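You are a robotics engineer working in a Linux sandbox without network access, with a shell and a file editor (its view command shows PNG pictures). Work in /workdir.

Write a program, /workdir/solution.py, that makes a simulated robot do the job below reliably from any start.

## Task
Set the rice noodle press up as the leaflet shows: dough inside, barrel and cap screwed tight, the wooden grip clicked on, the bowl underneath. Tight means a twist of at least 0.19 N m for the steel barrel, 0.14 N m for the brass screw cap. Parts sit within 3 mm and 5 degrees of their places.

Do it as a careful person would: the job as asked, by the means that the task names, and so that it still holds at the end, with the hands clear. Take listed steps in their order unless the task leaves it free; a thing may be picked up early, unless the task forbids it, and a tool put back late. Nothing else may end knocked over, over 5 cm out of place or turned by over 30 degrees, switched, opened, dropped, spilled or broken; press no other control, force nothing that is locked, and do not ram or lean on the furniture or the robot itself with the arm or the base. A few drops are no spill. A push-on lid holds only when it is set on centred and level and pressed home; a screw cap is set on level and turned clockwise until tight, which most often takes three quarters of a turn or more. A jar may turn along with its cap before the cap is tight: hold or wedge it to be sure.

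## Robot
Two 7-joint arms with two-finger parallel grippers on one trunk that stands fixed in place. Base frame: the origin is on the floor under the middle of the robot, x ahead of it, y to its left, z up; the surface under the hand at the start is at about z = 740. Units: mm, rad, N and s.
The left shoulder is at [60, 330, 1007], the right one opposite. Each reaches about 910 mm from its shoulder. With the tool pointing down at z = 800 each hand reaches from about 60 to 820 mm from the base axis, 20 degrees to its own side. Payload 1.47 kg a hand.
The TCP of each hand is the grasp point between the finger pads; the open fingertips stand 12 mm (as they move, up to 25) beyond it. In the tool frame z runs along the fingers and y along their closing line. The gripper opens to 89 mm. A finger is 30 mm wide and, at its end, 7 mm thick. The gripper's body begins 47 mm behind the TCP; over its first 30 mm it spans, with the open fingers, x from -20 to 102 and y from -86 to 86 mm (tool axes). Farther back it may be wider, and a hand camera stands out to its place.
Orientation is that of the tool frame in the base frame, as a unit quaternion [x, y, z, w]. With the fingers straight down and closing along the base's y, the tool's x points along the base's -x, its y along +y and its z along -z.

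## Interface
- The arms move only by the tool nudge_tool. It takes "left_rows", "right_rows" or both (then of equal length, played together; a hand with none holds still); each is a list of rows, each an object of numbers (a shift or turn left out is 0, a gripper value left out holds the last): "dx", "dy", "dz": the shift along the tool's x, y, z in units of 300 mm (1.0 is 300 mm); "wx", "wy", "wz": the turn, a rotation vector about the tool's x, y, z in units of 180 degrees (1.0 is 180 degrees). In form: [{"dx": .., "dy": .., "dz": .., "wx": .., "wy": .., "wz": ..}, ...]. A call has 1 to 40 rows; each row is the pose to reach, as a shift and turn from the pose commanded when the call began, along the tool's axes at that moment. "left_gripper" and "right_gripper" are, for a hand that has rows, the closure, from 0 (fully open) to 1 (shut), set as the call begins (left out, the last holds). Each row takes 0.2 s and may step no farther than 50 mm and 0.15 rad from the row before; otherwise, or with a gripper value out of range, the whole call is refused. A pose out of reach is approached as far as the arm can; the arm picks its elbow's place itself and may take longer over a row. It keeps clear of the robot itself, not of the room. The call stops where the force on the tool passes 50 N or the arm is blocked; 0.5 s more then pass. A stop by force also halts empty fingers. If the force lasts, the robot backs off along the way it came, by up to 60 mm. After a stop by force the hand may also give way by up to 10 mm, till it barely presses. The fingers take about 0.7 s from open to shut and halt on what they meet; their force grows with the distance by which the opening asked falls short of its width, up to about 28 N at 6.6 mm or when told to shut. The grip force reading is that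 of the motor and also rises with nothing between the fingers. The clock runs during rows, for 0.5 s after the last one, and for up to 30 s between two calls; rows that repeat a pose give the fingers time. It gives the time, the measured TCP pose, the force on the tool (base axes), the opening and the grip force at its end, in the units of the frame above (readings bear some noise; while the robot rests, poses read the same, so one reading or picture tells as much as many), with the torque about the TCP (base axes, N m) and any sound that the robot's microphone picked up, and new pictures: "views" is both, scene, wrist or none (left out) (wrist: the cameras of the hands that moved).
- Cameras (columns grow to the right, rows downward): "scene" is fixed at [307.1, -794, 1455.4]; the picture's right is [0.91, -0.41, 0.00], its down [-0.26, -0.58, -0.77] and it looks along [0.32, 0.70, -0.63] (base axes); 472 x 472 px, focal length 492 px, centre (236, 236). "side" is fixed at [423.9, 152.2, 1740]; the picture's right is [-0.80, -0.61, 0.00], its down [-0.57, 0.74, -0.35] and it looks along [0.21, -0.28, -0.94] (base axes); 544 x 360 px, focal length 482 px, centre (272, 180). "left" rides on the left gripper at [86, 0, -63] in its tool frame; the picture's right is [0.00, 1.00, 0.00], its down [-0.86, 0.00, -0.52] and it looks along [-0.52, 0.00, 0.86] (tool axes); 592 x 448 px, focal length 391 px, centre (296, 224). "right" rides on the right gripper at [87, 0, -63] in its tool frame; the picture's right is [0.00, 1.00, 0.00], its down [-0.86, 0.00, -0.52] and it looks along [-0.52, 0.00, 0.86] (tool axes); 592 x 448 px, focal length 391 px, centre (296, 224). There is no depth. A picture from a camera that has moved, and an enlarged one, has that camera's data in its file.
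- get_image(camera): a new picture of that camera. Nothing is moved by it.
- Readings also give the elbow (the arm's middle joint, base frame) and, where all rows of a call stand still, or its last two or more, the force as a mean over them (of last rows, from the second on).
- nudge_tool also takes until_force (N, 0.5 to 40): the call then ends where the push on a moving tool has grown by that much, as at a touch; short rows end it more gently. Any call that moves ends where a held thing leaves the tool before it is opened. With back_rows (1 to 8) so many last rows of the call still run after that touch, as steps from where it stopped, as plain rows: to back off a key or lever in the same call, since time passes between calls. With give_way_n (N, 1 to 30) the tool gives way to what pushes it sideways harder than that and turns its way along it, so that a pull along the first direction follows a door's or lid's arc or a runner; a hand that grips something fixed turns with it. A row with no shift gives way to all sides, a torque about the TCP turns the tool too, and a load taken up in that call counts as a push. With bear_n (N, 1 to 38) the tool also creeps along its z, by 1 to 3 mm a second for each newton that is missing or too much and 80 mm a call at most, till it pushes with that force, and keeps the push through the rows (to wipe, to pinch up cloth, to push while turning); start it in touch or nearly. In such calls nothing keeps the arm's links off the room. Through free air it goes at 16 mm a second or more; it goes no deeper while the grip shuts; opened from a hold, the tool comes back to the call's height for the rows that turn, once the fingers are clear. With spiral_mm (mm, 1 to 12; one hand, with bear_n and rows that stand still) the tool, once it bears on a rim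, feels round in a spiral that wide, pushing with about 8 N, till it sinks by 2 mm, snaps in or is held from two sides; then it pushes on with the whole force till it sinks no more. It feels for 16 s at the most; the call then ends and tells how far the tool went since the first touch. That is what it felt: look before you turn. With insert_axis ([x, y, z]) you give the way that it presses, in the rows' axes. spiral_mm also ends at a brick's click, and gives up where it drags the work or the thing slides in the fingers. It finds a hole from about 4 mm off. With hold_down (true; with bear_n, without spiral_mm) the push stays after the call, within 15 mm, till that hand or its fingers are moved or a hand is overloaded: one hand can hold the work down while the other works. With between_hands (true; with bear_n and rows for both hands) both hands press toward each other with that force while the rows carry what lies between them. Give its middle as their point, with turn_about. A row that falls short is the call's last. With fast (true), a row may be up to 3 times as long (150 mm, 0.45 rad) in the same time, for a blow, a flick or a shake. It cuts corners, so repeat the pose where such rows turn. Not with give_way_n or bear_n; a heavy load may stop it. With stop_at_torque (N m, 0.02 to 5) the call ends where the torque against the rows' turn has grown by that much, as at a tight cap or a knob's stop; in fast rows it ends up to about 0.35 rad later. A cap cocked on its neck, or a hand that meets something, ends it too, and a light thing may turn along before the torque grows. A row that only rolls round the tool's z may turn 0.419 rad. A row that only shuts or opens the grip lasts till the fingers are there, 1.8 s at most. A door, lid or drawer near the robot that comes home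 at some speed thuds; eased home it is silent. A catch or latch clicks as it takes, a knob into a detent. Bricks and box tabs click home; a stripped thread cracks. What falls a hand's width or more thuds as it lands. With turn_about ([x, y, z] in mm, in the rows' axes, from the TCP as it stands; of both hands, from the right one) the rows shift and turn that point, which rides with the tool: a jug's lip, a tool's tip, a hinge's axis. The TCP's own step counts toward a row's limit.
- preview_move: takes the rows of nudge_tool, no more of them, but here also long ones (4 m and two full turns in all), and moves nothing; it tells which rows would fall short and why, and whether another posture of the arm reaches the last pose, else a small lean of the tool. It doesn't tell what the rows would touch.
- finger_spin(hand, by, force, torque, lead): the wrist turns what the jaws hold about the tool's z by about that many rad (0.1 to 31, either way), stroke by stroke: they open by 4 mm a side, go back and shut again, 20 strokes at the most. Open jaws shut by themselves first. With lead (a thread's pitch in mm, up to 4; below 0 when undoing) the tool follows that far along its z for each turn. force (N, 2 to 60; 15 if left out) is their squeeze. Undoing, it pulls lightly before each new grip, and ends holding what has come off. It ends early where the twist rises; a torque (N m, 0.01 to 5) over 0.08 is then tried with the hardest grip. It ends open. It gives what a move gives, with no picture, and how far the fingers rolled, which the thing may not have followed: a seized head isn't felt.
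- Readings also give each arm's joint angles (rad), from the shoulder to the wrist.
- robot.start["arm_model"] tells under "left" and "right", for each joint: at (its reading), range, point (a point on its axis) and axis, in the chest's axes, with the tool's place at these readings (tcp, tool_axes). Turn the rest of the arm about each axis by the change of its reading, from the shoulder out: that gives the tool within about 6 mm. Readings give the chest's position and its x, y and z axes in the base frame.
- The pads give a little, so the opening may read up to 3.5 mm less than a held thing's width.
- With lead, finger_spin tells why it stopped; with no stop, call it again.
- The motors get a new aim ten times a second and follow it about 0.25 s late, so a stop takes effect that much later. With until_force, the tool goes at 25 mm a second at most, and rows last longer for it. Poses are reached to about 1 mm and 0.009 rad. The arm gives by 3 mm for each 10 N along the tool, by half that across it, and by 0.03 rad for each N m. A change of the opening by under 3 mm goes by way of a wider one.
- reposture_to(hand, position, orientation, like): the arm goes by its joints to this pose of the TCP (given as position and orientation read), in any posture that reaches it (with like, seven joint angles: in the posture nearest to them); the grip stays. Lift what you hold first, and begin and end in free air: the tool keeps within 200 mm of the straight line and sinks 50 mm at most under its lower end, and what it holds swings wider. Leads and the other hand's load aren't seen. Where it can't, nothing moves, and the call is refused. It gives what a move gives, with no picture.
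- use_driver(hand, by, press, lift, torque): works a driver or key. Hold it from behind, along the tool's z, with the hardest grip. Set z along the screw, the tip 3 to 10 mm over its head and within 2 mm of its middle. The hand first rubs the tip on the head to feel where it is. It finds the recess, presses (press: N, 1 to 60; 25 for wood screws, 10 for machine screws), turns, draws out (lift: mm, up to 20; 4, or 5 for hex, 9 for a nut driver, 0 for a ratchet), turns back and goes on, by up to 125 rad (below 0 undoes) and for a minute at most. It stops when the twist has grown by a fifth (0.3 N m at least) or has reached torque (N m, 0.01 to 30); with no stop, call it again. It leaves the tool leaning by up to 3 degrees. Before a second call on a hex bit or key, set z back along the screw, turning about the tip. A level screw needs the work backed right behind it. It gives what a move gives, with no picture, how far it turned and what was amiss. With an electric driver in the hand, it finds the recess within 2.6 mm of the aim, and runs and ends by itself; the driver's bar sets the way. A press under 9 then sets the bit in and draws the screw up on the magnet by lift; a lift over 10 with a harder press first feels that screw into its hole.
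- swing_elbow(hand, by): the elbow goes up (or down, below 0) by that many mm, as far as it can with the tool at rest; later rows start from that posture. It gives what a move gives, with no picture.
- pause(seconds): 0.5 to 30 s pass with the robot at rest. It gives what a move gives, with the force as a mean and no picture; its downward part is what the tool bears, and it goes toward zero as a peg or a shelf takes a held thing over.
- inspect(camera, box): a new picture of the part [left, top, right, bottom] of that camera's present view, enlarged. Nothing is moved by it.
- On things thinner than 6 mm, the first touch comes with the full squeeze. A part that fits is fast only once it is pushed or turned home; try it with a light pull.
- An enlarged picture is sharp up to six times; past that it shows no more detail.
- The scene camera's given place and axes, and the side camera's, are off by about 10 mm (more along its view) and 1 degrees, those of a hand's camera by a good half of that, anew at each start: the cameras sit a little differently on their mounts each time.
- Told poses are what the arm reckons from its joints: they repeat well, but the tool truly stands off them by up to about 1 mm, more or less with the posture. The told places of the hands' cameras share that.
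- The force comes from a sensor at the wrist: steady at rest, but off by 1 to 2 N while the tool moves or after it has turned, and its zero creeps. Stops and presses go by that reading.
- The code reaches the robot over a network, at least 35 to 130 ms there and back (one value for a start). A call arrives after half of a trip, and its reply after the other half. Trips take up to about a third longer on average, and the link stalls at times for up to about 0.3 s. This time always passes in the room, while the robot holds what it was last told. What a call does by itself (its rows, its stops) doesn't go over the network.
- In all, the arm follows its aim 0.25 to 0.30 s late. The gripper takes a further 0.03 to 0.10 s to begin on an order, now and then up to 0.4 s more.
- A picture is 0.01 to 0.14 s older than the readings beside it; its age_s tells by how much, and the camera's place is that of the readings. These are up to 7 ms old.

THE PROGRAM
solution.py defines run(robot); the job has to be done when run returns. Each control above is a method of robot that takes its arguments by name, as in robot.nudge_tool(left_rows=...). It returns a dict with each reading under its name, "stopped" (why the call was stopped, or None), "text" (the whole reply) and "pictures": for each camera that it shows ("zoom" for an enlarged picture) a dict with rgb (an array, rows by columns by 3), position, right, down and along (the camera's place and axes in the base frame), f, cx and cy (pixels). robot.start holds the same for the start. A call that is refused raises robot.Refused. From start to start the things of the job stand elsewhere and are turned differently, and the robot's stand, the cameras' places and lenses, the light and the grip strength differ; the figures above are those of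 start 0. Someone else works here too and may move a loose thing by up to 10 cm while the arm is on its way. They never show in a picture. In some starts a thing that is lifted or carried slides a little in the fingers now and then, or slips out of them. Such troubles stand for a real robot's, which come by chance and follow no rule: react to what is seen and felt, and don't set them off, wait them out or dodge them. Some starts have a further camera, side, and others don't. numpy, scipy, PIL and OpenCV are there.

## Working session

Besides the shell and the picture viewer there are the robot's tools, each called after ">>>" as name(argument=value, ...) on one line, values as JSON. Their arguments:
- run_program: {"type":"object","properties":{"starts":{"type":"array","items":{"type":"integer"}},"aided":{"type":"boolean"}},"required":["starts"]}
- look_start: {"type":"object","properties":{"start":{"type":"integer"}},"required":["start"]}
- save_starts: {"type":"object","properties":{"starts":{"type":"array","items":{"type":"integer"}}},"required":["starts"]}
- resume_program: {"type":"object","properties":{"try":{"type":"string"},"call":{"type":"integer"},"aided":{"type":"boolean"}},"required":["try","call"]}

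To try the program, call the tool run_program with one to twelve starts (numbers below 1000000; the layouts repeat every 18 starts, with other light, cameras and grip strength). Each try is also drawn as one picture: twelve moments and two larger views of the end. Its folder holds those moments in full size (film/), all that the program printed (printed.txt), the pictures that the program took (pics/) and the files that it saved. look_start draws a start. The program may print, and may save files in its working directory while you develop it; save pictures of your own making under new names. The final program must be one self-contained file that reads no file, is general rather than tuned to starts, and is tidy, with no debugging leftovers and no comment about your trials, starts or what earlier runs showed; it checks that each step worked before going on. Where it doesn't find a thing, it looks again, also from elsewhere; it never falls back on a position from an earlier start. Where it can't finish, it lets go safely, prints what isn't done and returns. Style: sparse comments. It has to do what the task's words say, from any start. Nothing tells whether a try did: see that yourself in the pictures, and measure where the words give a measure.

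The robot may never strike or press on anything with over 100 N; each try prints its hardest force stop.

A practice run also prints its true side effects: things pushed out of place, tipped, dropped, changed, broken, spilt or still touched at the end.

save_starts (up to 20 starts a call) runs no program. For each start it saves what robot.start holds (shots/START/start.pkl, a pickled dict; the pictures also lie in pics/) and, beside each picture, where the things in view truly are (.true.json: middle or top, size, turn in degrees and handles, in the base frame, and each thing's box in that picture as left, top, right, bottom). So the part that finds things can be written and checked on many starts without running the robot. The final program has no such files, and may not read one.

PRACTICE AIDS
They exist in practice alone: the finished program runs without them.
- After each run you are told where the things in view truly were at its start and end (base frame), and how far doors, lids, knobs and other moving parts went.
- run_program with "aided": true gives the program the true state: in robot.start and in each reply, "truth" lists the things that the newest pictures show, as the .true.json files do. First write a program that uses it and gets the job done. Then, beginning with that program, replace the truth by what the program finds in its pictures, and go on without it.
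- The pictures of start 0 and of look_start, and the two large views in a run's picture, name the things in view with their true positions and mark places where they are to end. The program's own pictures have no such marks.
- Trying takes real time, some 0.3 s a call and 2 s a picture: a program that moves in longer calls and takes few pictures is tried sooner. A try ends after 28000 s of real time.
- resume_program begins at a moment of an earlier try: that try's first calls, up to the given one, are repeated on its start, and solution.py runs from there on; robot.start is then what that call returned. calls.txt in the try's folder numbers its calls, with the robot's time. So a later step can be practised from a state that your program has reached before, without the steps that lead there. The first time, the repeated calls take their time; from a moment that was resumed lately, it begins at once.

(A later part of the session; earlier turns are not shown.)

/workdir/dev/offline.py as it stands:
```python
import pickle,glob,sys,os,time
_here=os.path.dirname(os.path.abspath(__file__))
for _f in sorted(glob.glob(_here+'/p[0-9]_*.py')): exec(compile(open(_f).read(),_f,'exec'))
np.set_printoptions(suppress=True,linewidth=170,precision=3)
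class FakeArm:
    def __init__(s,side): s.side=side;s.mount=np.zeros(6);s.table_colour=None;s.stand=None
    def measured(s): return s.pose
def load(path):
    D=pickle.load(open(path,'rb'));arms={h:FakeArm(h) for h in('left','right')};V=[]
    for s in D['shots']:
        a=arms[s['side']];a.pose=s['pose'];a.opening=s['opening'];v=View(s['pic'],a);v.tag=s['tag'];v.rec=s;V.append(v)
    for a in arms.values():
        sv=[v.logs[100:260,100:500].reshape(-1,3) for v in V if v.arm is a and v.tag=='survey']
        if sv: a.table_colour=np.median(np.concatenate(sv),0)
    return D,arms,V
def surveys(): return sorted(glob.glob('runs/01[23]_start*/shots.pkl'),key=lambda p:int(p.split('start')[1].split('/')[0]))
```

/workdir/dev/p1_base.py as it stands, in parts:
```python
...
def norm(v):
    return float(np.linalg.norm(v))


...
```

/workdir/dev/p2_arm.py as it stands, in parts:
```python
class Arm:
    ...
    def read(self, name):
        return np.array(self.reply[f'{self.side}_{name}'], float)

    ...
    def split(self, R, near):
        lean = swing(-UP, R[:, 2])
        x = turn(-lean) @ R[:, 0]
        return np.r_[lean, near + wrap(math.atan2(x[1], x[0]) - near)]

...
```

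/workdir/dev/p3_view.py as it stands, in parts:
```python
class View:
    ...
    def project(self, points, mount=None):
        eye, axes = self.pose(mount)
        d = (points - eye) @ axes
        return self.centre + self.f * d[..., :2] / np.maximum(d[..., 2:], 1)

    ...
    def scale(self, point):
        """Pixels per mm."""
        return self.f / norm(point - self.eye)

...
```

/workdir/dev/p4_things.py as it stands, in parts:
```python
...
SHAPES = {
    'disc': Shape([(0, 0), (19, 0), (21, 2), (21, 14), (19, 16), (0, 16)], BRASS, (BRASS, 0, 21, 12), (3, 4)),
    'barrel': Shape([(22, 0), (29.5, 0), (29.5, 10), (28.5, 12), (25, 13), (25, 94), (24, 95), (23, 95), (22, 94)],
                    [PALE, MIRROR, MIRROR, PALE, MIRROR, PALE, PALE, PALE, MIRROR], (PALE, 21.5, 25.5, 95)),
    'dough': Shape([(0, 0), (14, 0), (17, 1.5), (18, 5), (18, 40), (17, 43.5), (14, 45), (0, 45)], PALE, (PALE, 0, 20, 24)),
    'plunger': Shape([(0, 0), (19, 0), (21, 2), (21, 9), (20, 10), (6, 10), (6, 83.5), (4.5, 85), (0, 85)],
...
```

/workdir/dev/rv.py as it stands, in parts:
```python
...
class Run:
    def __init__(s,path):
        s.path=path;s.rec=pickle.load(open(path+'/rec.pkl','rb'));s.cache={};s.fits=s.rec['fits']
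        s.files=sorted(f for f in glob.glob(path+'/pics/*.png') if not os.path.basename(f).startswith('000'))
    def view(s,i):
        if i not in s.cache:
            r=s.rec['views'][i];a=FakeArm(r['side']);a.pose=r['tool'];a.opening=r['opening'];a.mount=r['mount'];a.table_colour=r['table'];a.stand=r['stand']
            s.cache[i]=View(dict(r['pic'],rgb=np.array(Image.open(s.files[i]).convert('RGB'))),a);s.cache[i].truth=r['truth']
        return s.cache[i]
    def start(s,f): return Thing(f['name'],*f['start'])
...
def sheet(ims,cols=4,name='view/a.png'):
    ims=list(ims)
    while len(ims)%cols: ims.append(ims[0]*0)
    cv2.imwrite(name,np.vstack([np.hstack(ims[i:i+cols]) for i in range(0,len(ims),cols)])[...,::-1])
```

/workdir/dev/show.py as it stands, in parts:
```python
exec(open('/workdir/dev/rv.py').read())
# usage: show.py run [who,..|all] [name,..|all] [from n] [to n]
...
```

>>> run_program(starts=[0,1,4,7,9,11,12,14], aided=true)

```text
start 0: the program ran to its end; ended at 470 s after 200 calls; force stops 0; side effects: np die was dropped, not set down; np top was dropped, not set down; np dough was dropped, not set down; np plunger was dropped, not set down; picture: runs/019_start0/film.png
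truly, at the start (base frame, mm): brass noodle disc middle [627.0, 175.0, 748.0], turned 116.0 degrees; roll of rice dough middle [578.0, 65.0, 762.0], turned -31.0 degrees; press plunger middle [763.0, -221.0, 782.0], turned 112.0 degrees; blue-rimmed rice bowl middle [719.0, -451.0, 763.0], turned 0.0 degrees; steel barrel middle [540.0, -122.0, 787.0], turned 165.0 degrees; brass screw cap middle [577.0, -393.0, 750.0], turned -145.0 degrees; wooden palm grip middle [780.0, -91.0, 759.0], turned 36.0 degrees; blue dough plate middle [684.0, 141.0, 742.0], turned -64.0 degrees
truly, at the end (base frame, mm): brass noodle disc middle [627.0, 234.0, 748.0], turned 136.0 degrees; roll of rice dough middle [542.0, 94.0, 762.0], turned -35.0 degrees; press plunger middle [787.0, -299.0, 754.0], turned 86.0 degrees; blue-rimmed rice bowl middle [611.0, -330.0, 763.0], turned -107.0 degrees; steel barrel middle [410.0, -150.0, 768.0], turned 100.0 degrees; brass screw cap middle [523.0, -372.0, 750.0], turned -49.0 degrees; wooden palm grip middle [574.0, 120.0, 761.0], turned 119.0 degrees
t 470 calls 200

start 1: the program ran to its end; ended at 450 s after 191 calls; force stops 0; side effects: none; picture: runs/019_start1/film.png
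truly, at the start (base frame, mm): brass noodle disc middle [602.0, 242.0, 748.0], turned -72.0 degrees; roll of rice dough middle [730.0, 234.0, 767.0], turned 62.0 degrees; press plunger middle [554.0, -176.0, 782.0], turned 103.0 degrees; blue-rimmed rice bowl middle [579.0, -435.0, 763.0], turned -19.0 degrees; steel barrel middle [714.0, 20.0, 787.0], turned -141.0 degrees; brass screw cap middle [635.0, -170.0, 750.0], turned -151.0 degrees; wooden palm grip middle [758.0, -81.0, 759.0], turned 15.0 degrees
truly, at the end (base frame, mm): brass noodle disc middle [630.0, 235.0, 748.0], turned -101.0 degrees; roll of rice dough middle [672.0, 64.0, 847.0], turned 57.0 degrees; press plunger middle [552.0, -161.0, 782.0], turned 90.0 degrees; blue-rimmed rice bowl middle [633.0, -121.0, 777.0], turned 14.0 degrees; steel barrel middle [449.0, 72.0, 768.0], turned -129.0 degrees; brass screw cap middle [622.0, -235.0, 750.0], turned 107.0 degrees; wooden palm grip middle [375.0, -40.0, 759.0], turned 25.0 degrees; blue dough plate middle [753.0, 200.0, 742.0], turned -99.0 degrees
t 450 calls 191

start 4: the program ran to its end; ended at 462 s after 197 calls; force stops 0; side effects: np plunger was dropped, not set down; np top was dropped, not set down; np die was dropped, not set down; picture: runs/019_start4/film.png
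truly, at the start (base frame, mm): brass noodle disc middle [754.0, 9.0, 748.0], turned 159.0 degrees; roll of rice dough middle [736.0, -77.0, 762.0], turned 82.0 degrees; press plunger middle [704.0, -304.0, 782.0], turned 88.0 degrees; blue-rimmed rice bowl middle [774.0, -421.0, 763.0], turned 125.0 degrees; steel barrel middle [661.0, 216.0, 787.0], turned 179.0 degrees; brass screw cap middle [547.0, -321.0, 750.0], turned -87.0 degrees; wooden palm grip middle [766.0, -228.0, 759.0], turned -96.0 degrees
truly, at the end (base frame, mm): brass noodle disc middle [653.0, 64.0, 748.0], turned 149.0 degrees; roll of rice dough middle [761.0, -88.0, 758.0], turned 88.0 degrees; press plunger middle [765.0, -287.0, 754.0], turned 99.0 degrees; blue-rimmed rice bowl middle [702.0, -213.0, 776.0], turned 166.0 degrees; steel barrel middle [598.0, 258.0, 768.0], turned -98.0 degrees; brass screw cap middle [496.0, -315.0, 750.0], turned -106.0 degrees; wooden palm grip middle [650.0, -102.0, 844.0], turned 176.0 degrees; leaflet middle [957.0, -84.0, 873.0], turned -93.0 degrees; blue dough plate middle [730.0, 110.0, 742.0], turned -90.0 degrees
t 462 calls 197

start 7: the program ran to its end; ended at 318 s after 143 calls; force stops 0; side effects: none; picture: runs/019_start7/film.png
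truly, at the start (base frame, mm): brass noodle disc middle [590.0, 112.0, 748.0], turned -27.0 degrees; roll of rice dough middle [441.0, -102.0, 762.0], turned -100.0 degrees; press plunger middle [553.0, -68.0, 782.0], turned 55.0 degrees; blue-rimmed rice bowl middle [707.0, -466.0, 763.0], turned 153.0 degrees; steel barrel middle [541.0, 210.0, 787.0], turned 149.0 degrees; brass screw cap middle [688.0, -281.0, 750.0], turned -114.0 degrees; wooden palm grip middle [763.0, -85.0, 759.0], turned 159.0 degrees
truly, at the end (base frame, mm): brass noodle disc middle [551.0, 110.0, 748.0], turned -7.0 degrees; roll of rice dough middle [475.0, -89.0, 762.0], turned -85.0 degrees; press plunger middle [553.0, 40.0, 782.0], turned 56.0 degrees; blue-rimmed rice bowl middle [681.0, -408.0, 763.0], turned 167.0 degrees; steel barrel middle [799.0, 224.0, 768.0], turned 6.0 degrees; brass screw cap middle [688.0, -281.0, 750.0], turned -114.0 degrees; wooden palm grip middle [472.0, -320.0, 759.0], turned 71.0 degrees; leaflet middle [917.0, -86.0, 873.0], turned -93.0 degrees; blue dough plate middle [730.0, 110.0, 742.0], turned -90.0 degrees
t 318 calls 143

start 9: the program ran to its end; ended at 420 s after 182 calls; force stops 0; side effects: np barrel was dropped, not set down; np dough was dropped, not set down; np plunger was dropped, not set down; picture: runs/019_start9/film.png
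truly, at the start (base frame, mm): brass noodle disc middle [726.0, 187.0, 748.0], turned 50.0 degrees; roll of rice dough middle [640.0, 479.0, 762.0], turned 22.0 degrees; press plunger middle [510.0, -72.0, 782.0], turned -3.0 degrees; blue-rimmed rice bowl middle [748.0, -130.0, 763.0], turned -105.0 degrees; steel barrel middle [568.0, 198.0, 787.0], turned -118.0 degrees; brass screw cap middle [503.0, 66.0, 750.0], turned 106.0 degrees; wooden palm grip middle [752.0, 280.0, 759.0], turned 52.0 degrees; blue dough plate middle [730.0, 410.0, 742.0], turned -90.0 degrees
truly, at the end (base frame, mm): brass noodle disc middle [624.0, -21.0, 748.0], turned -27.0 degrees; roll of rice dough middle [688.0, 463.0, 758.0], turned -176.0 degrees; press plunger middle [588.0, -169.0, 754.0], turned 52.0 degrees; blue-rimmed rice bowl middle [713.0, 98.0, 775.0], turned -96.0 degrees; steel barrel middle [507.0, 222.0, 768.0], turned -106.0 degrees; brass screw cap middle [464.0, 82.0, 750.0], turned 11.0 degrees; wooden palm grip middle [792.0, 239.0, 759.0], turned 49.0 degrees; blue dough plate middle [730.0, 410.0, 742.0], turned -90.0 degrees; leaflet middle [929.0, 282.0, 873.0], turned -84.0 degrees
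t 420 calls 182

start 11: the program ran to its end; ended at 447 s after 189 calls; force stops 0; side effects: np top was dropped, not set down; np plunger was dropped, not set down; np dough was dropped, not set down; picture: runs/019_start11/film.png
truly, at the start (base frame, mm): brass noodle disc middle [566.0, 134.0, 748.0], turned -119.0 degrees; roll of rice dough middle [577.0, 359.0, 762.0], turned 135.0 degrees; press plunger middle [683.0, -105.0, 782.0], turned -157.0 degrees; blue-rimmed rice bowl middle [639.0, -292.0, 763.0], turned -153.0 degrees; steel barrel middle [563.0, 257.0, 787.0], turned 128.0 degrees; brass screw cap middle [538.0, 44.0, 750.0], turned 93.0 degrees; wooden palm grip middle [761.0, 99.0, 759.0], turned -46.0 degrees
truly, at the end (base frame, mm): brass noodle disc middle [558.0, 142.0, 748.0], turned -166.0 degrees; roll of rice dough middle [610.0, 355.0, 762.0], turned 118.0 degrees; press plunger middle [564.0, -117.0, 782.0], turned -173.0 degrees; blue-rimmed rice bowl middle [652.0, 50.0, 853.0], turned -116.0 degrees; steel barrel middle [472.0, 227.0, 768.0], turned 62.0 degrees; brass screw cap middle [440.0, 58.0, 750.0], turned 16.0 degrees; wooden palm grip middle [769.0, 408.0, 761.0], turned -58.0 degrees; blue dough plate middle [730.0, 310.0, 742.0], turned -90.0 degrees
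t 446 calls 189

start 12: the program ran to its end; ended at 448 s after 193 calls; force stops 0; side effects: np dough was dropped, not set down; np plunger was dropped, not set down; np top was dropped, not set down; picture: runs/019_start12/film.png
truly, at the start (base frame, mm): brass noodle disc middle [621.0, 256.0, 748.0], turned -165.0 degrees; roll of rice dough middle [557.0, 183.0, 762.0], turned 120.0 degrees; press plunger middle [747.0, 46.0, 782.0], turned 77.0 degrees; blue-rimmed rice bowl middle [743.0, -359.0, 763.0], turned -160.0 degrees; steel barrel middle [503.0, 329.0, 787.0], turned -76.0 degrees; brass screw cap middle [740.0, -194.0, 750.0], turned 157.0 degrees; wooden palm grip middle [487.0, -302.0, 759.0], turned -118.0 degrees
truly, at the end (base frame, mm): brass noodle disc middle [642.0, 74.0, 833.0], turned -175.0 degrees; roll of rice dough middle [551.0, 41.0, 762.0], turned 105.0 degrees; press plunger middle [749.0, 24.0, 754.0], turned 89.0 degrees; blue-rimmed rice bowl middle [651.0, -140.0, 763.0], turned -27.0 degrees; steel barrel middle [637.0, 26.0, 884.0], turned -122.0 degrees; brass screw cap middle [602.0, -238.0, 750.0], turned 48.0 degrees; wooden palm grip middle [380.0, -286.0, 759.0], turned -88.0 degrees; leaflet middle [936.0, -50.0, 873.0], turned -88.0 degrees
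t 448 calls 193

start 14: the program ran to its end; ended at 380 s after 173 calls; force stops 0; side effects: np plunger was dropped, not set down; np dough was dropped, not set down; picture: runs/019_start14/film.png
truly, at the start (base frame, mm): brass noodle disc middle [602.0, 168.0, 748.0], turned -140.0 degrees; roll of rice dough middle [472.0, 272.0, 762.0], turned -133.0 degrees; press plunger middle [503.0, 70.0, 782.0], turned -81.0 degrees; blue-rimmed rice bowl middle [532.0, -268.0, 763.0], turned -140.0 degrees; steel barrel middle [755.0, 26.0, 787.0], turned -116.0 degrees; brass screw cap middle [514.0, -31.0, 750.0], turned -69.0 degrees; wooden palm grip middle [714.0, -195.0, 759.0], turned 151.0 degrees; blue dough plate middle [730.0, 210.0, 742.0], turned -90.0 degrees
truly, at the end (base frame, mm): brass noodle disc middle [631.0, 65.0, 833.0], turned -146.0 degrees; roll of rice dough middle [514.0, 277.0, 762.0], turned -130.0 degrees; press plunger middle [586.0, 30.0, 782.0], turned -60.0 degrees; blue-rimmed rice bowl middle [595.0, -131.0, 767.0], turned -104.0 degrees; steel barrel middle [802.0, -39.0, 767.0], turned -158.0 degrees; brass screw cap middle [515.0, -93.0, 750.0], turned -69.0 degrees; wooden palm grip middle [538.0, -324.0, 761.0], turned 122.0 degrees; blue dough plate middle [730.0, 210.0, 742.0], turned -90.0 degrees; leaflet middle [932.0, 120.0, 873.0], turned -90.0 degrees
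t 380 calls 173
```

```bash
cd /workdir && grep -hE "DROP|unseen|trouble|Trace" runs/019_start*/log.txt | awk '{$1="";$2="";print}' | sort | tr '\n' ';' ; cat > /tmp/a.py <<'E'
exec(open('/workdir/dev/rv.py').read())
ims=[]
for name in sys.argv[1:]:
  for path in sorted(glob.glob('runs/019_start*')):
    r=Run(path)
    for d in r.rec['drops']:
        if d['name']!=name: continue
        v=r.view(d['views'][1]);c=np.array(d['truth']['centre'])
        u=v.project(c);half=v.scale(c)*(SHAPES[name].radius+SHAPES[name].height/3+22);kk=100/half
        im=cv2.warpAffine((255*(v.rgb/255)**.7).astype(np.uint8),np.array([[kk,0,100-kk*u[0]],[0,kk,100-kk*u[1]]]),(200,200),flags=cv2.INTER_CUBIC)
        cv2.putText(im,'%s t%d'%(path.split('start')[1],d['truth']['tilt']),(3,14),0,.5,(255,255,0),1,cv2.LINE_AA);ims.append(im)
sheet(ims,8)
E
python3 /tmp/a.py disc cap grip barrel plunger dough bowl
```

```text
  DROP barrel 0.24 [472. 227. 768.] 93;  DROP barrel 0.34 [644. 12. 884.] 13;  DROP barrel 0.45 [507. 222. 768.] 93;  DROP barrel 0.49 [598. 258. 768.] 93;  DROP barrel 0.50 [449. 72. 768.] 93;  DROP barrel 1.00 [ 410. -150. 768.] 93;  DROP bowl 0.03 [ 595. -131. 767.] 9;  DROP bowl 0.22 [ 651. -140. 763.] 0;  DROP bowl 0.29 [ 633. -121. 777.] 46;  DROP bowl 0.37 [ 611. -330. 763.] 180;  DROP bowl 0.42 [652. 50. 853.] 9;  DROP bowl 0.57 [713. 98. 775.] 31;  DROP bowl 0.79 [ 702. -213. 776.] 34;  DROP cap 0.54 [440. 58. 750.] 180;  DROP cap 0.77 [ 602. -238. 750.] 180;  DROP cap 0.84 [515. -93. 750.] 0;  DROP cap 0.91 [ 496. -315. 750.] 180;  DROP cap 0.97 [464. 82. 750.] 180;  DROP cap 0.98 [ 622. -235. 750.] 180;  DROP cap 1.00 [ 523. -372. 750.] 180;  DROP disc 0.06 [630. 235. 748.] 0;  DROP disc 0.10 [558. 142. 748.] 180;  DROP disc 0.13 [644. 63. 833.] 0;  DROP disc 0.24 [631.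 65. 833.] 0;  DROP disc 0.68 [627. 234. 748.] 0;  DROP disc 0.92 [653. 64. 748.] 0;  DROP disc 0.96 [624. -21. 748.] 0;  DROP dough 0.13 [761. -88. 758.] 90;  DROP dough 0.17 [672. 64. 847.] 0;  DROP dough 0.33 [688. 463. 758.] 90;  DROP dough 0.34 [551. 41. 762.] 180;  DROP dough 0.62 [610. 355. 762.] 0;  DROP dough 0.75 [542. 93. 762.] 0;  DROP dough 0.77 [514. 277. 762.] 0;  DROP dough 0.95 [475. -89. 762.] 0;  DROP grip 0.22 [ 650. -102. 844.] 91;  DROP grip 0.44 [769. 408. 761.] 67;  DROP grip 0.71 [ 472. -320. 759.] 180;  DROP grip 0.81 [574. 120. 761.] 67;  DROP grip 0.83 [ 538. -324. 761.] 67;  DROP grip 0.88 [ 380. -286. 759.] 180;  DROP grip 0.88 [375. -40. 759.] 0;  DROP plunger 0.03 [749. 24. 754.] 102;  DROP plunger 0.35 [586. 30. 782.] 0;  DROP plunger 0.46 [ 552. -161. 782.] 0;  DROP plunger 0.46 [ 564. -117. 782.] 0;  DROP plunger 0.47 [ 588. -169. 754.] 102;  DROP plunger 0.55 [ 787. -299. 754.] 102;  DROP plunger 0.86 [553. 40. 782.] 0;  DROP plunger 0.99 [ 765. -287. 754.] 102;  trouble the left arm was stopped on its way;  trouble the left arm was stopped on its way;  trouble the left arm was stopped on its way;  trouble the right arm does not reach;  trouble the right arm does not reach;  trouble the right arm was stopped on its way;  trouble the right arm was stopped on its way;
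```

View /workdir/view/a.png

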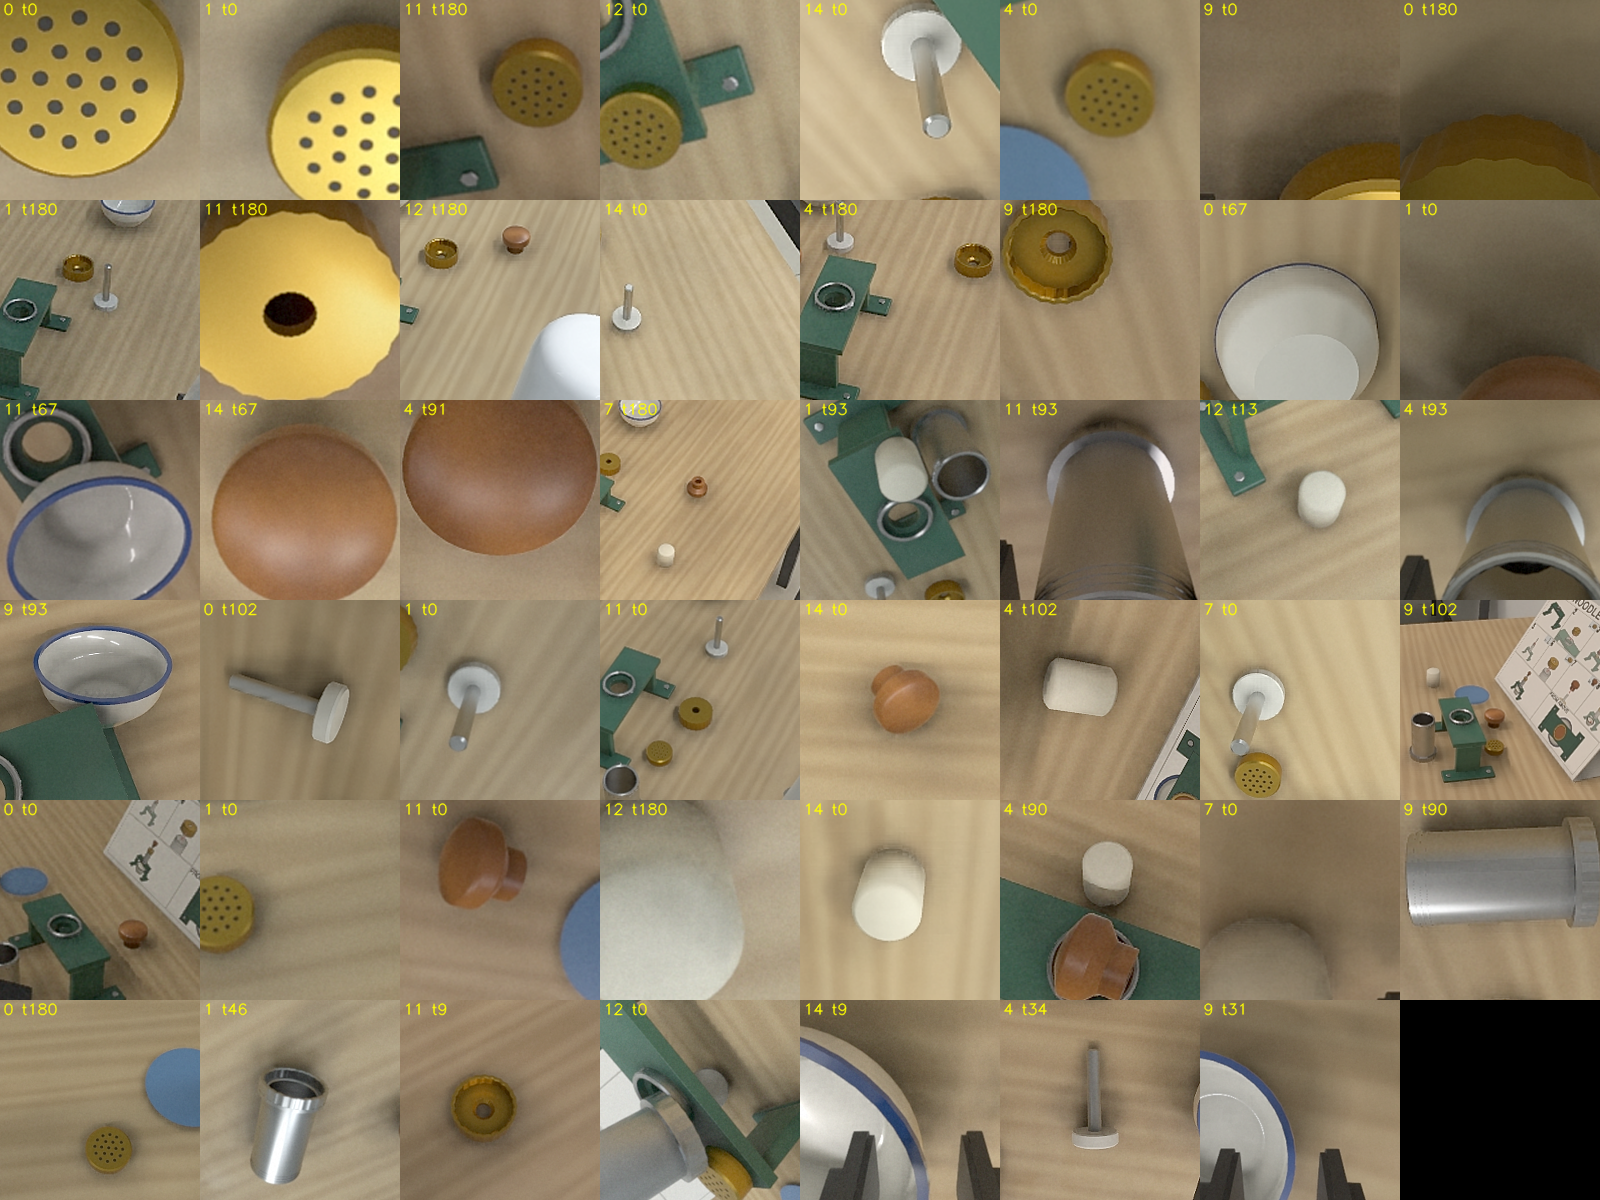

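```bash
cd /workdir && sed -i "s/if not os.path.basename(f).startswith('000'))/if not os.path.basename(f).startswith('000') and not f.endswith(('scene.png','side.png')))/" dev/rv.py && python3 /tmp/a.py disc cap grip barrel plunger dough bowl; grep -h -B4 trouble runs/019_start*/log.txt | grep -E "stop:|trouble|> pick" | cut -c1-170
```

```text
 188  439.0  stop:  thud [500.0, -120.3, 924.9] [0.6, -0.1, 1.1] 88.7
 200  470.4  trouble the right arm does not reach
  90  204.4  stop:  thud [474.1, -299.6, 879.0] [0.4, 0.0, 0.3] 88.5
 102  234.0  trouble the right arm does not reach
 158  358.9  stop:  thud [689.8, 27.9, 1002.9] [0.4, -0.3, 0.9] 88.9
 170  392.6  stop: row 25 (left hand): the arm was blocked (forearm on something outside)  [598.2, 105.2, 851.3] [-4.6, 5.9, 0.7] 88.9
 170  392.6  trouble the left arm was stopped on its way
  39   92.3  stop: row 9 (left hand): the held thing left the tool  [694.4, 15.1, 938.2] [0.0, 0.5, 1.3] 0.0
  39   92.3  trouble the left arm was stopped on its way
  64  153.3  stop: row 11 (left hand): the held thing left the tool  [509.0, 119.4, 837.3] [0.2, 0.1, 0.1] 0.0
  64  153.3  trouble the left arm was stopped on its way
  74  173.2  stop: row 8 (right hand): the held thing left the tool  [563.9, 137.4, 925.4] [0.8, -0.4, 2.3] 0.0
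  74  173.2  trouble the right arm was stopped on its way
 112  252.5  stop: row 11 (right hand): the held thing left the tool  [675.8, -331.5, 898.6] [0.3, 2.5, -0.1] 0.0
 112  252.5  trouble the right arm was stopped on its way
```

View /workdir/view/a.png

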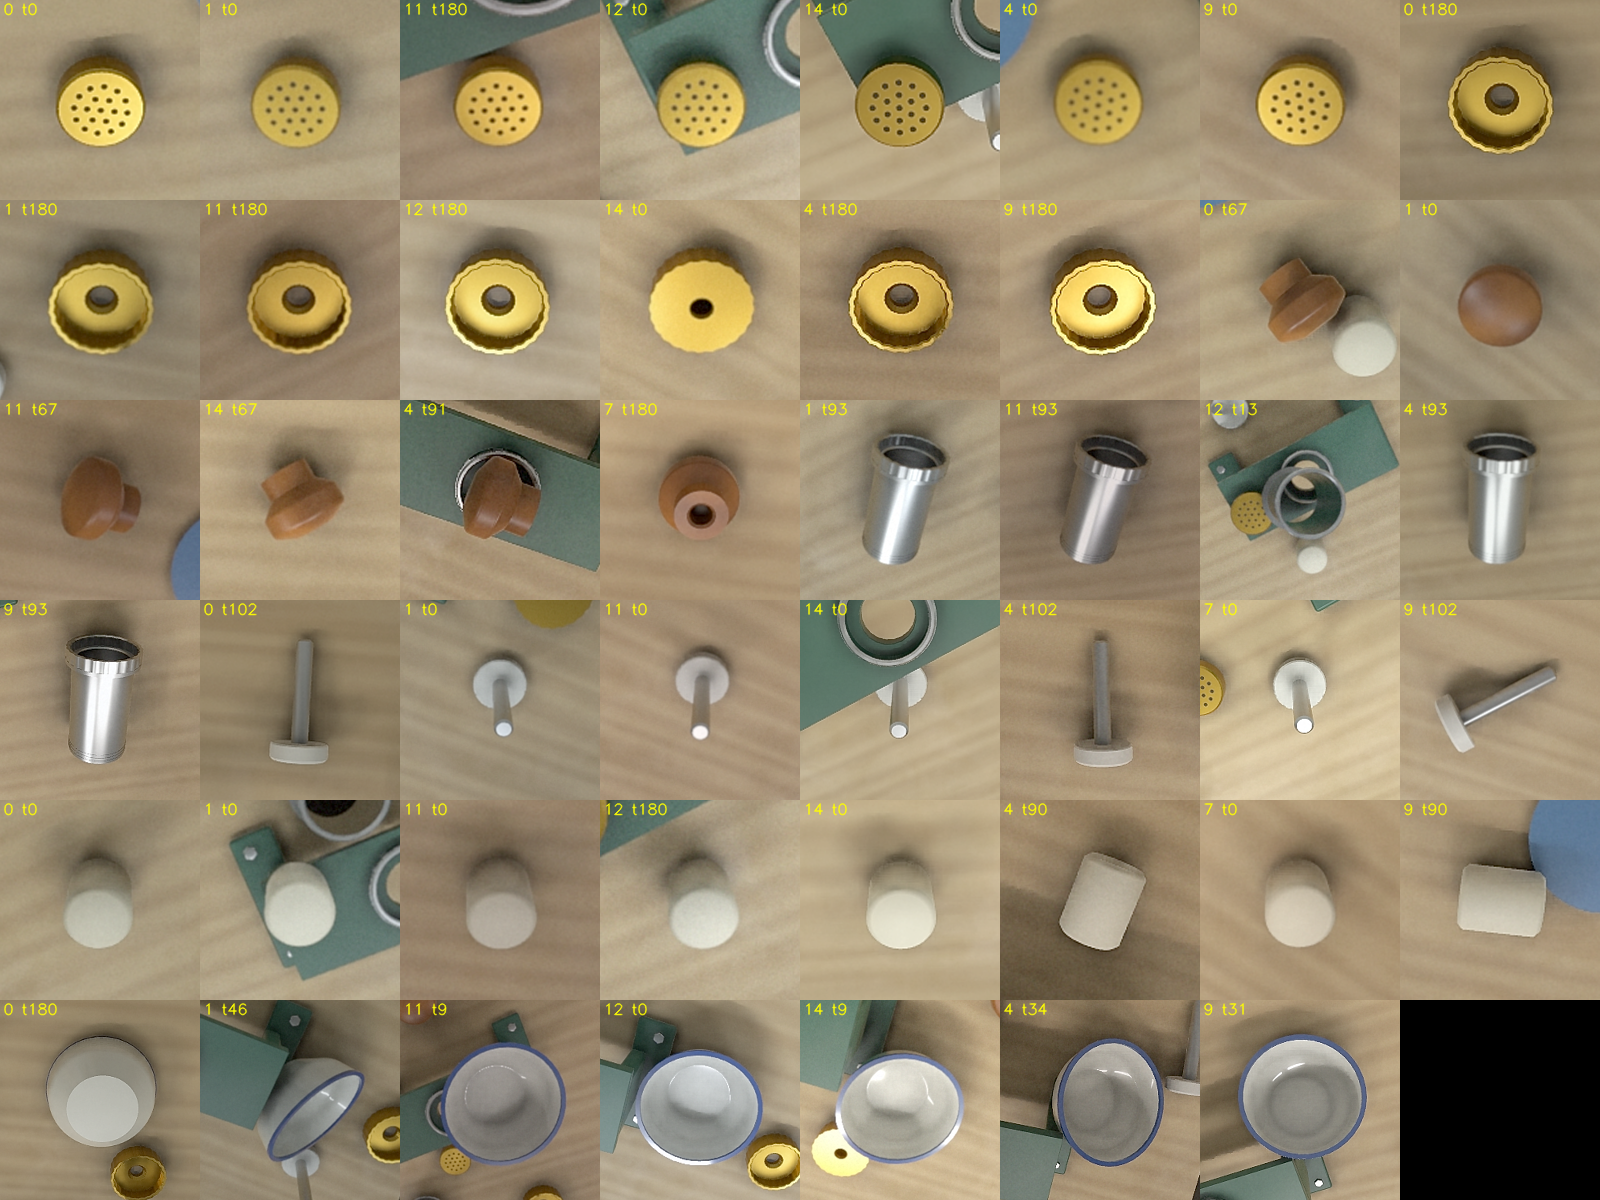

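```bash
cd /workdir && grep -l forearm runs/019_start*/log.txt; cat > /tmp/a.py <<'E'
exec(open('/workdir/dev/rv.py').read())
r=Run('runs/019_start12')
for c in r.rec['calls']:
    if 162<=c[0]<=171: print(c[0],c[1],[l for l in c[3].split('\n') if l.startswith(('left_position','left_joint','left_elbow','left_orient','stopped'))])
ims=[]
for path,name in (('11','disc'),('4','disc'),('4','cap'),('11','grip'),('4','plunger'),('9','barrel')):
    r=Run('runs/019_start'+path)
    for d in r.rec['drops']:
        if d['name']!=name: continue
        for k in (0,3):
            v=r.view(d['views'][k]);c=np.array(d['truth']['centre'])
            u=v.project(c);half=v.scale(c)*(max(SHAPES[name].radius,SHAPES[name].height/2)+12);kk=200/half
            ims.append(cv2.warpAffine((255*(v.rgb/255)**.7).astype(np.uint8),np.array([[kk,0,200-kk*u[0]],[0,kk,200-kk*u[1]]]),(400,400),flags=cv2.INTER_CUBIC))
sheet(ims,4)
E
python3 /tmp/a.py; grep -B8 forearm runs/019_start12/log.txt | cut -c1-150
```

```text
runs/019_start12/log.txt
162 get_image []
163 nudge_tool ['left_position: [533.0, 76.1, 912.8]', 'left_orientation: [-0.447, 0.819, -0.276, 0.23]', 'left_joint angles: [0.607, 0.087, -0.276, 2.325, -1.511, -0.047, -0.271]', 'left_elbow: [129.8, 298.0, 1294.1]']
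164 nudge_tool ['left_position: [551.1, 35.7, 885.7]', 'left_orientation: [-0.336, 0.857, -0.27, 0.282]', 'left_joint angles: [0.55, 0.255, -0.11, 2.101, -2.166, 0.024, 0.22]', 'left_elbow: [169.1, 270.1, 1276.9]']
165 get_image []
166 nudge_tool ['left_position: [742.9, 43.2, 939.0]', 'left_orientation: [0.961, -0.192, 0.195, 0.039]', 'left_joint angles: [0.492, 0.703, -0.14, 1.267, 0.122, 0.78, -0.061]', 'left_elbow: [265.0, 228.1, 1197.0]']
167 get_image []
168 nudge_tool ['left_position: [734.6, 109.9, 924.1]', 'left_orientation: [0.842, 0.518, 0.085, 0.122]', 'left_joint angles: [0.579, 0.693, -0.393, 1.325, 0.36, 0.887, 1.22]', 'left_elbow: [259.0, 224.0, 1200.8]']
169 get_image []
170 nudge_tool ['left_position: [598.2, 105.2, 851.3]', 'left_orientation: [0.716, -0.144, 0.669, 0.136]', 'left_joint angles: [-0.012, 1.014, 0.438, 2.246, -0.133, -1.52, -0.374]', 'left_elbow: [334.1, 310.9, 1122.1]', 'stopped in row 25 (left hand): the arm was blocked (forearm on something outside); the commanded pose is now the measured one']
171 nudge_tool ['left_position: [339.3, 480.6, 1059.2]', 'left_orientation: [0.97, 0.222, 0.1, -0.022]', 'left_joint angles: [-1.536, -0.333, 0.766, 1.983, -2.826, -1.22, 2.735]', 'left_elbow: [94.0, 267.9, 1296.2]']
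 145  333.2  > pick L hold(plunger 0.40) -1.05
 145  333.2    > park L
 149  344.5    fit pick plunger s=0.76 foot [746.5  45.8 740. ] d [-0.2 -0.2  0. ] da 0.000 lean 0.0 | err [-0.5 -0.2  0.5] prior [-0.4  0.   0.5] til
 155  351.7    fit pick plunger s=0.73 foot [746.7  45.8 740. ] d [0.2 0.  0. ] da 0.000 lean 0.0 | err [-0.3 -0.2  0.5] prior [-0.5 -0.2  0.5] tilt 0
 156  353.1  < pick True
 158  358.9  stop:  thud [689.8, 27.9, 1002.9] [0.4, -0.3, 0.9] 88.9
 158  358.9  > park L
 162  367.6  DROP plunger 0.03 [749.  24. 754.] 102
 170  392.6  stop: row 25 (left hand): the arm was blocked (forearm on something outside)  [598.2, 105.2, 851.3] [-4.6, 5.9, 0.7] 88.9
```

View /workdir/view/a.png

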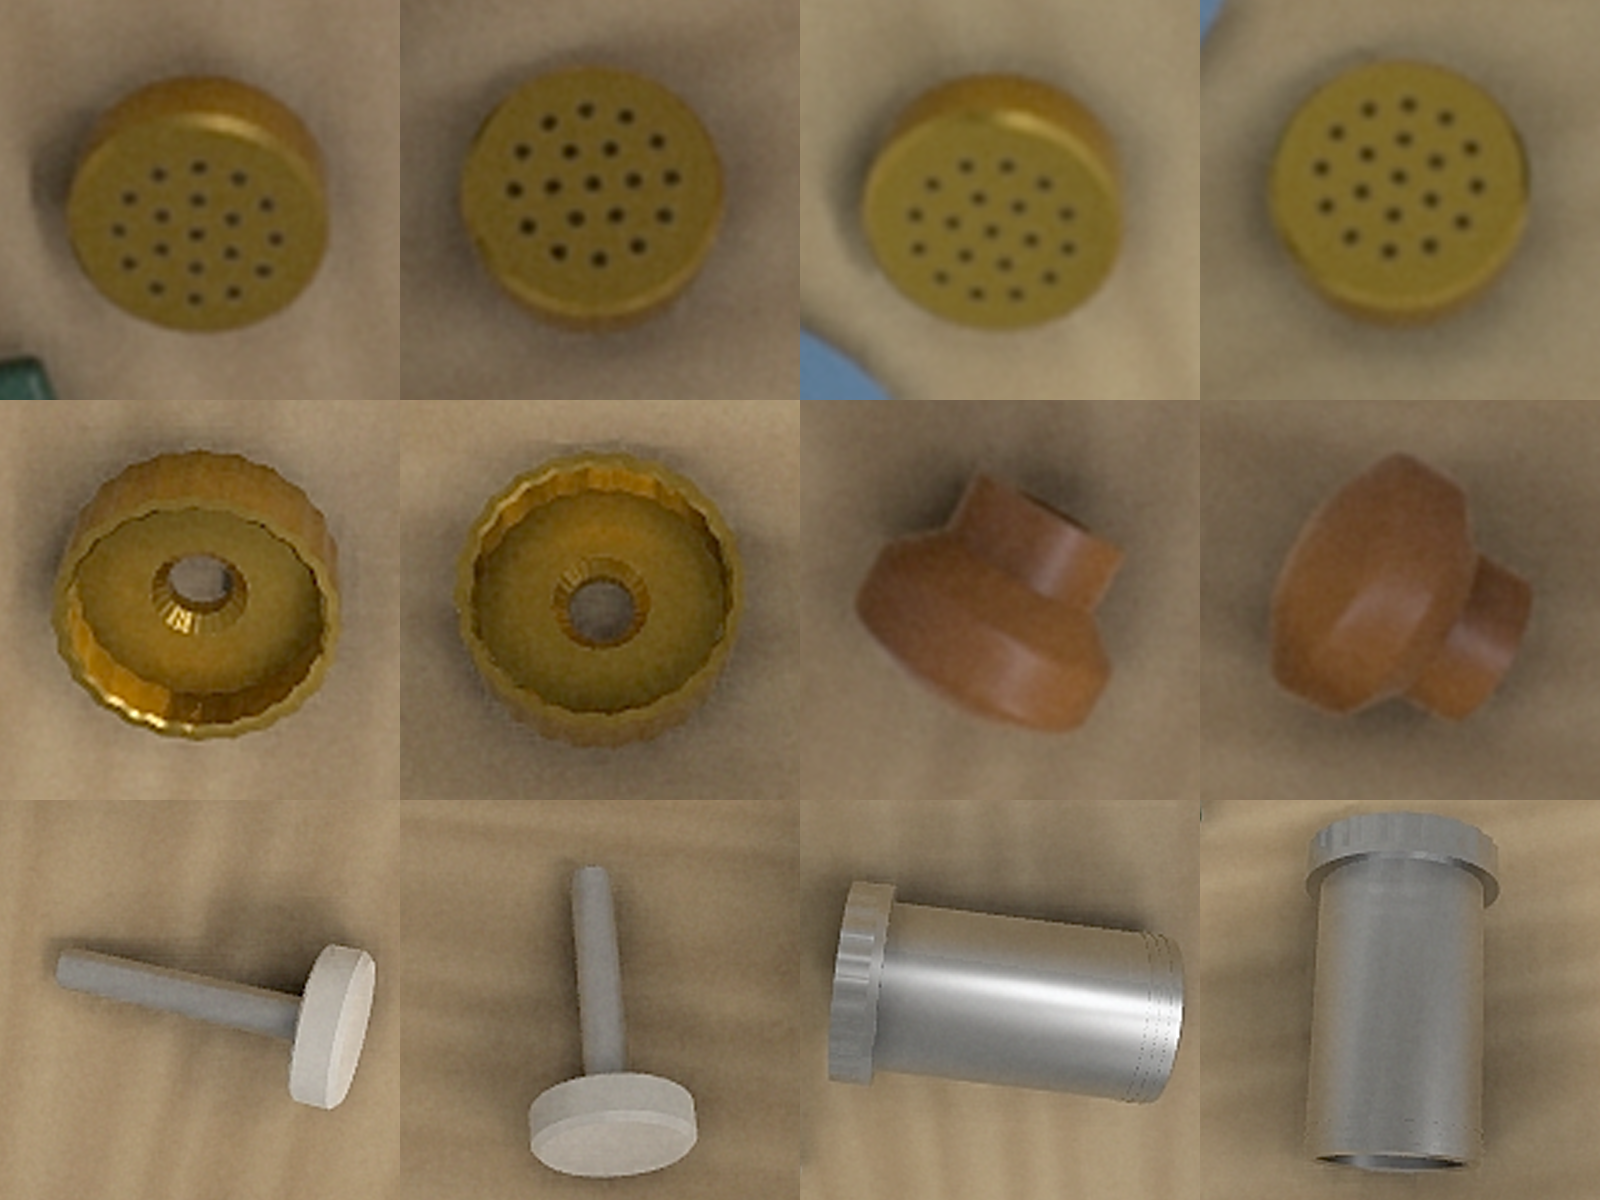

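```bash
cd /workdir && python3 - <<'E'
import pickle,glob,numpy as np
for p in sorted(glob.glob('runs/01[6789]_start*/rec.pkl')):
    r=pickle.load(open(p,'rb'));last={};picked={}
    for f in r['fits']:
        if f['who']=='pick': picked.setdefault(f['name'],f['n'])
    for v in r['views']:
        for k,t in v['truth'].items():
            c=np.array(t['centre'])
            if k in last and np.linalg.norm(c-last[k][1])>4 and v['n']<=picked.get(k,999):
                print(p[5:-8],k,'calls',last[k][0],'->',v['n'],'first pick look',picked.get(k),last[k][1],c,t['tilt'])
            last[k]=(v['n'],c)
a=pickle.load(open('shots/0/start.pkl','rb'))['arm_model']['left']
print(a)
E
```

```text
017_start10 disc calls 48 -> 53 first pick look 53 [790. 177. 748.] [819. 109. 748.] 0
017_start11 disc calls 31 -> 33 first pick look 33 [566. 134. 748.] [473. 160. 748.] 0
017_start9 dough calls 74 -> 76 first pick look 76 [640. 479. 762.] [643. 413. 762.] 0
018_start16 dough calls 78 -> 80 first pick look 80 [495. 301. 762.] [433. 315. 762.] 0
018_start6 disc calls 31 -> 33 first pick look 33 [808.  72. 748.] [748.  56. 748.] 0
019_start9 grip calls 81 -> 84 first pick look 84 [752. 280. 759.] [792. 239. 759.] 0
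{'at': [0.90949, -0.17733, -0.403, 2.04553, -0.07278, 1.26065, -2.60717], 'range': [[-3.05433, 3.05433], [-2.02458, 2.05949], [-3.05433, 3.05433], [-0.05236, 3.15905], [-3.05433, 3.05433], [-1.65806, 3.10669], [-3.05433, 3.05433]], 'point': [[60.0, 330.0, 0.0], [60.0, 330.0, 0.0], [28.3, 370.8, 288.4], [73.7, 345.9, 296.9], [377.5, 172.6, 265.8], [377.5, 172.6, 265.8], [442.9, 134.0, 168.8]], 'axis': [[0.0, 0.0, -1.0], [0.7892, 0.6141, 0.0], [0.1083, -0.1392, -0.9843], [0.4889, 0.8696, -0.0692], [-0.8194, 0.4849, 0.3057], [0.5093, 0.8606, 0.0001], [0.0004, -0.0003, 1.0]], 'slides': [False, False, False, False, False, False, False], 'tcp': [442.9, 134.0, 19.0], 'tool_axes': [[-1.0, 0.0, 0.0004], [0.0, 1.0, 0.0003], [-0.0004, 0.0003, -1.0]]}
```

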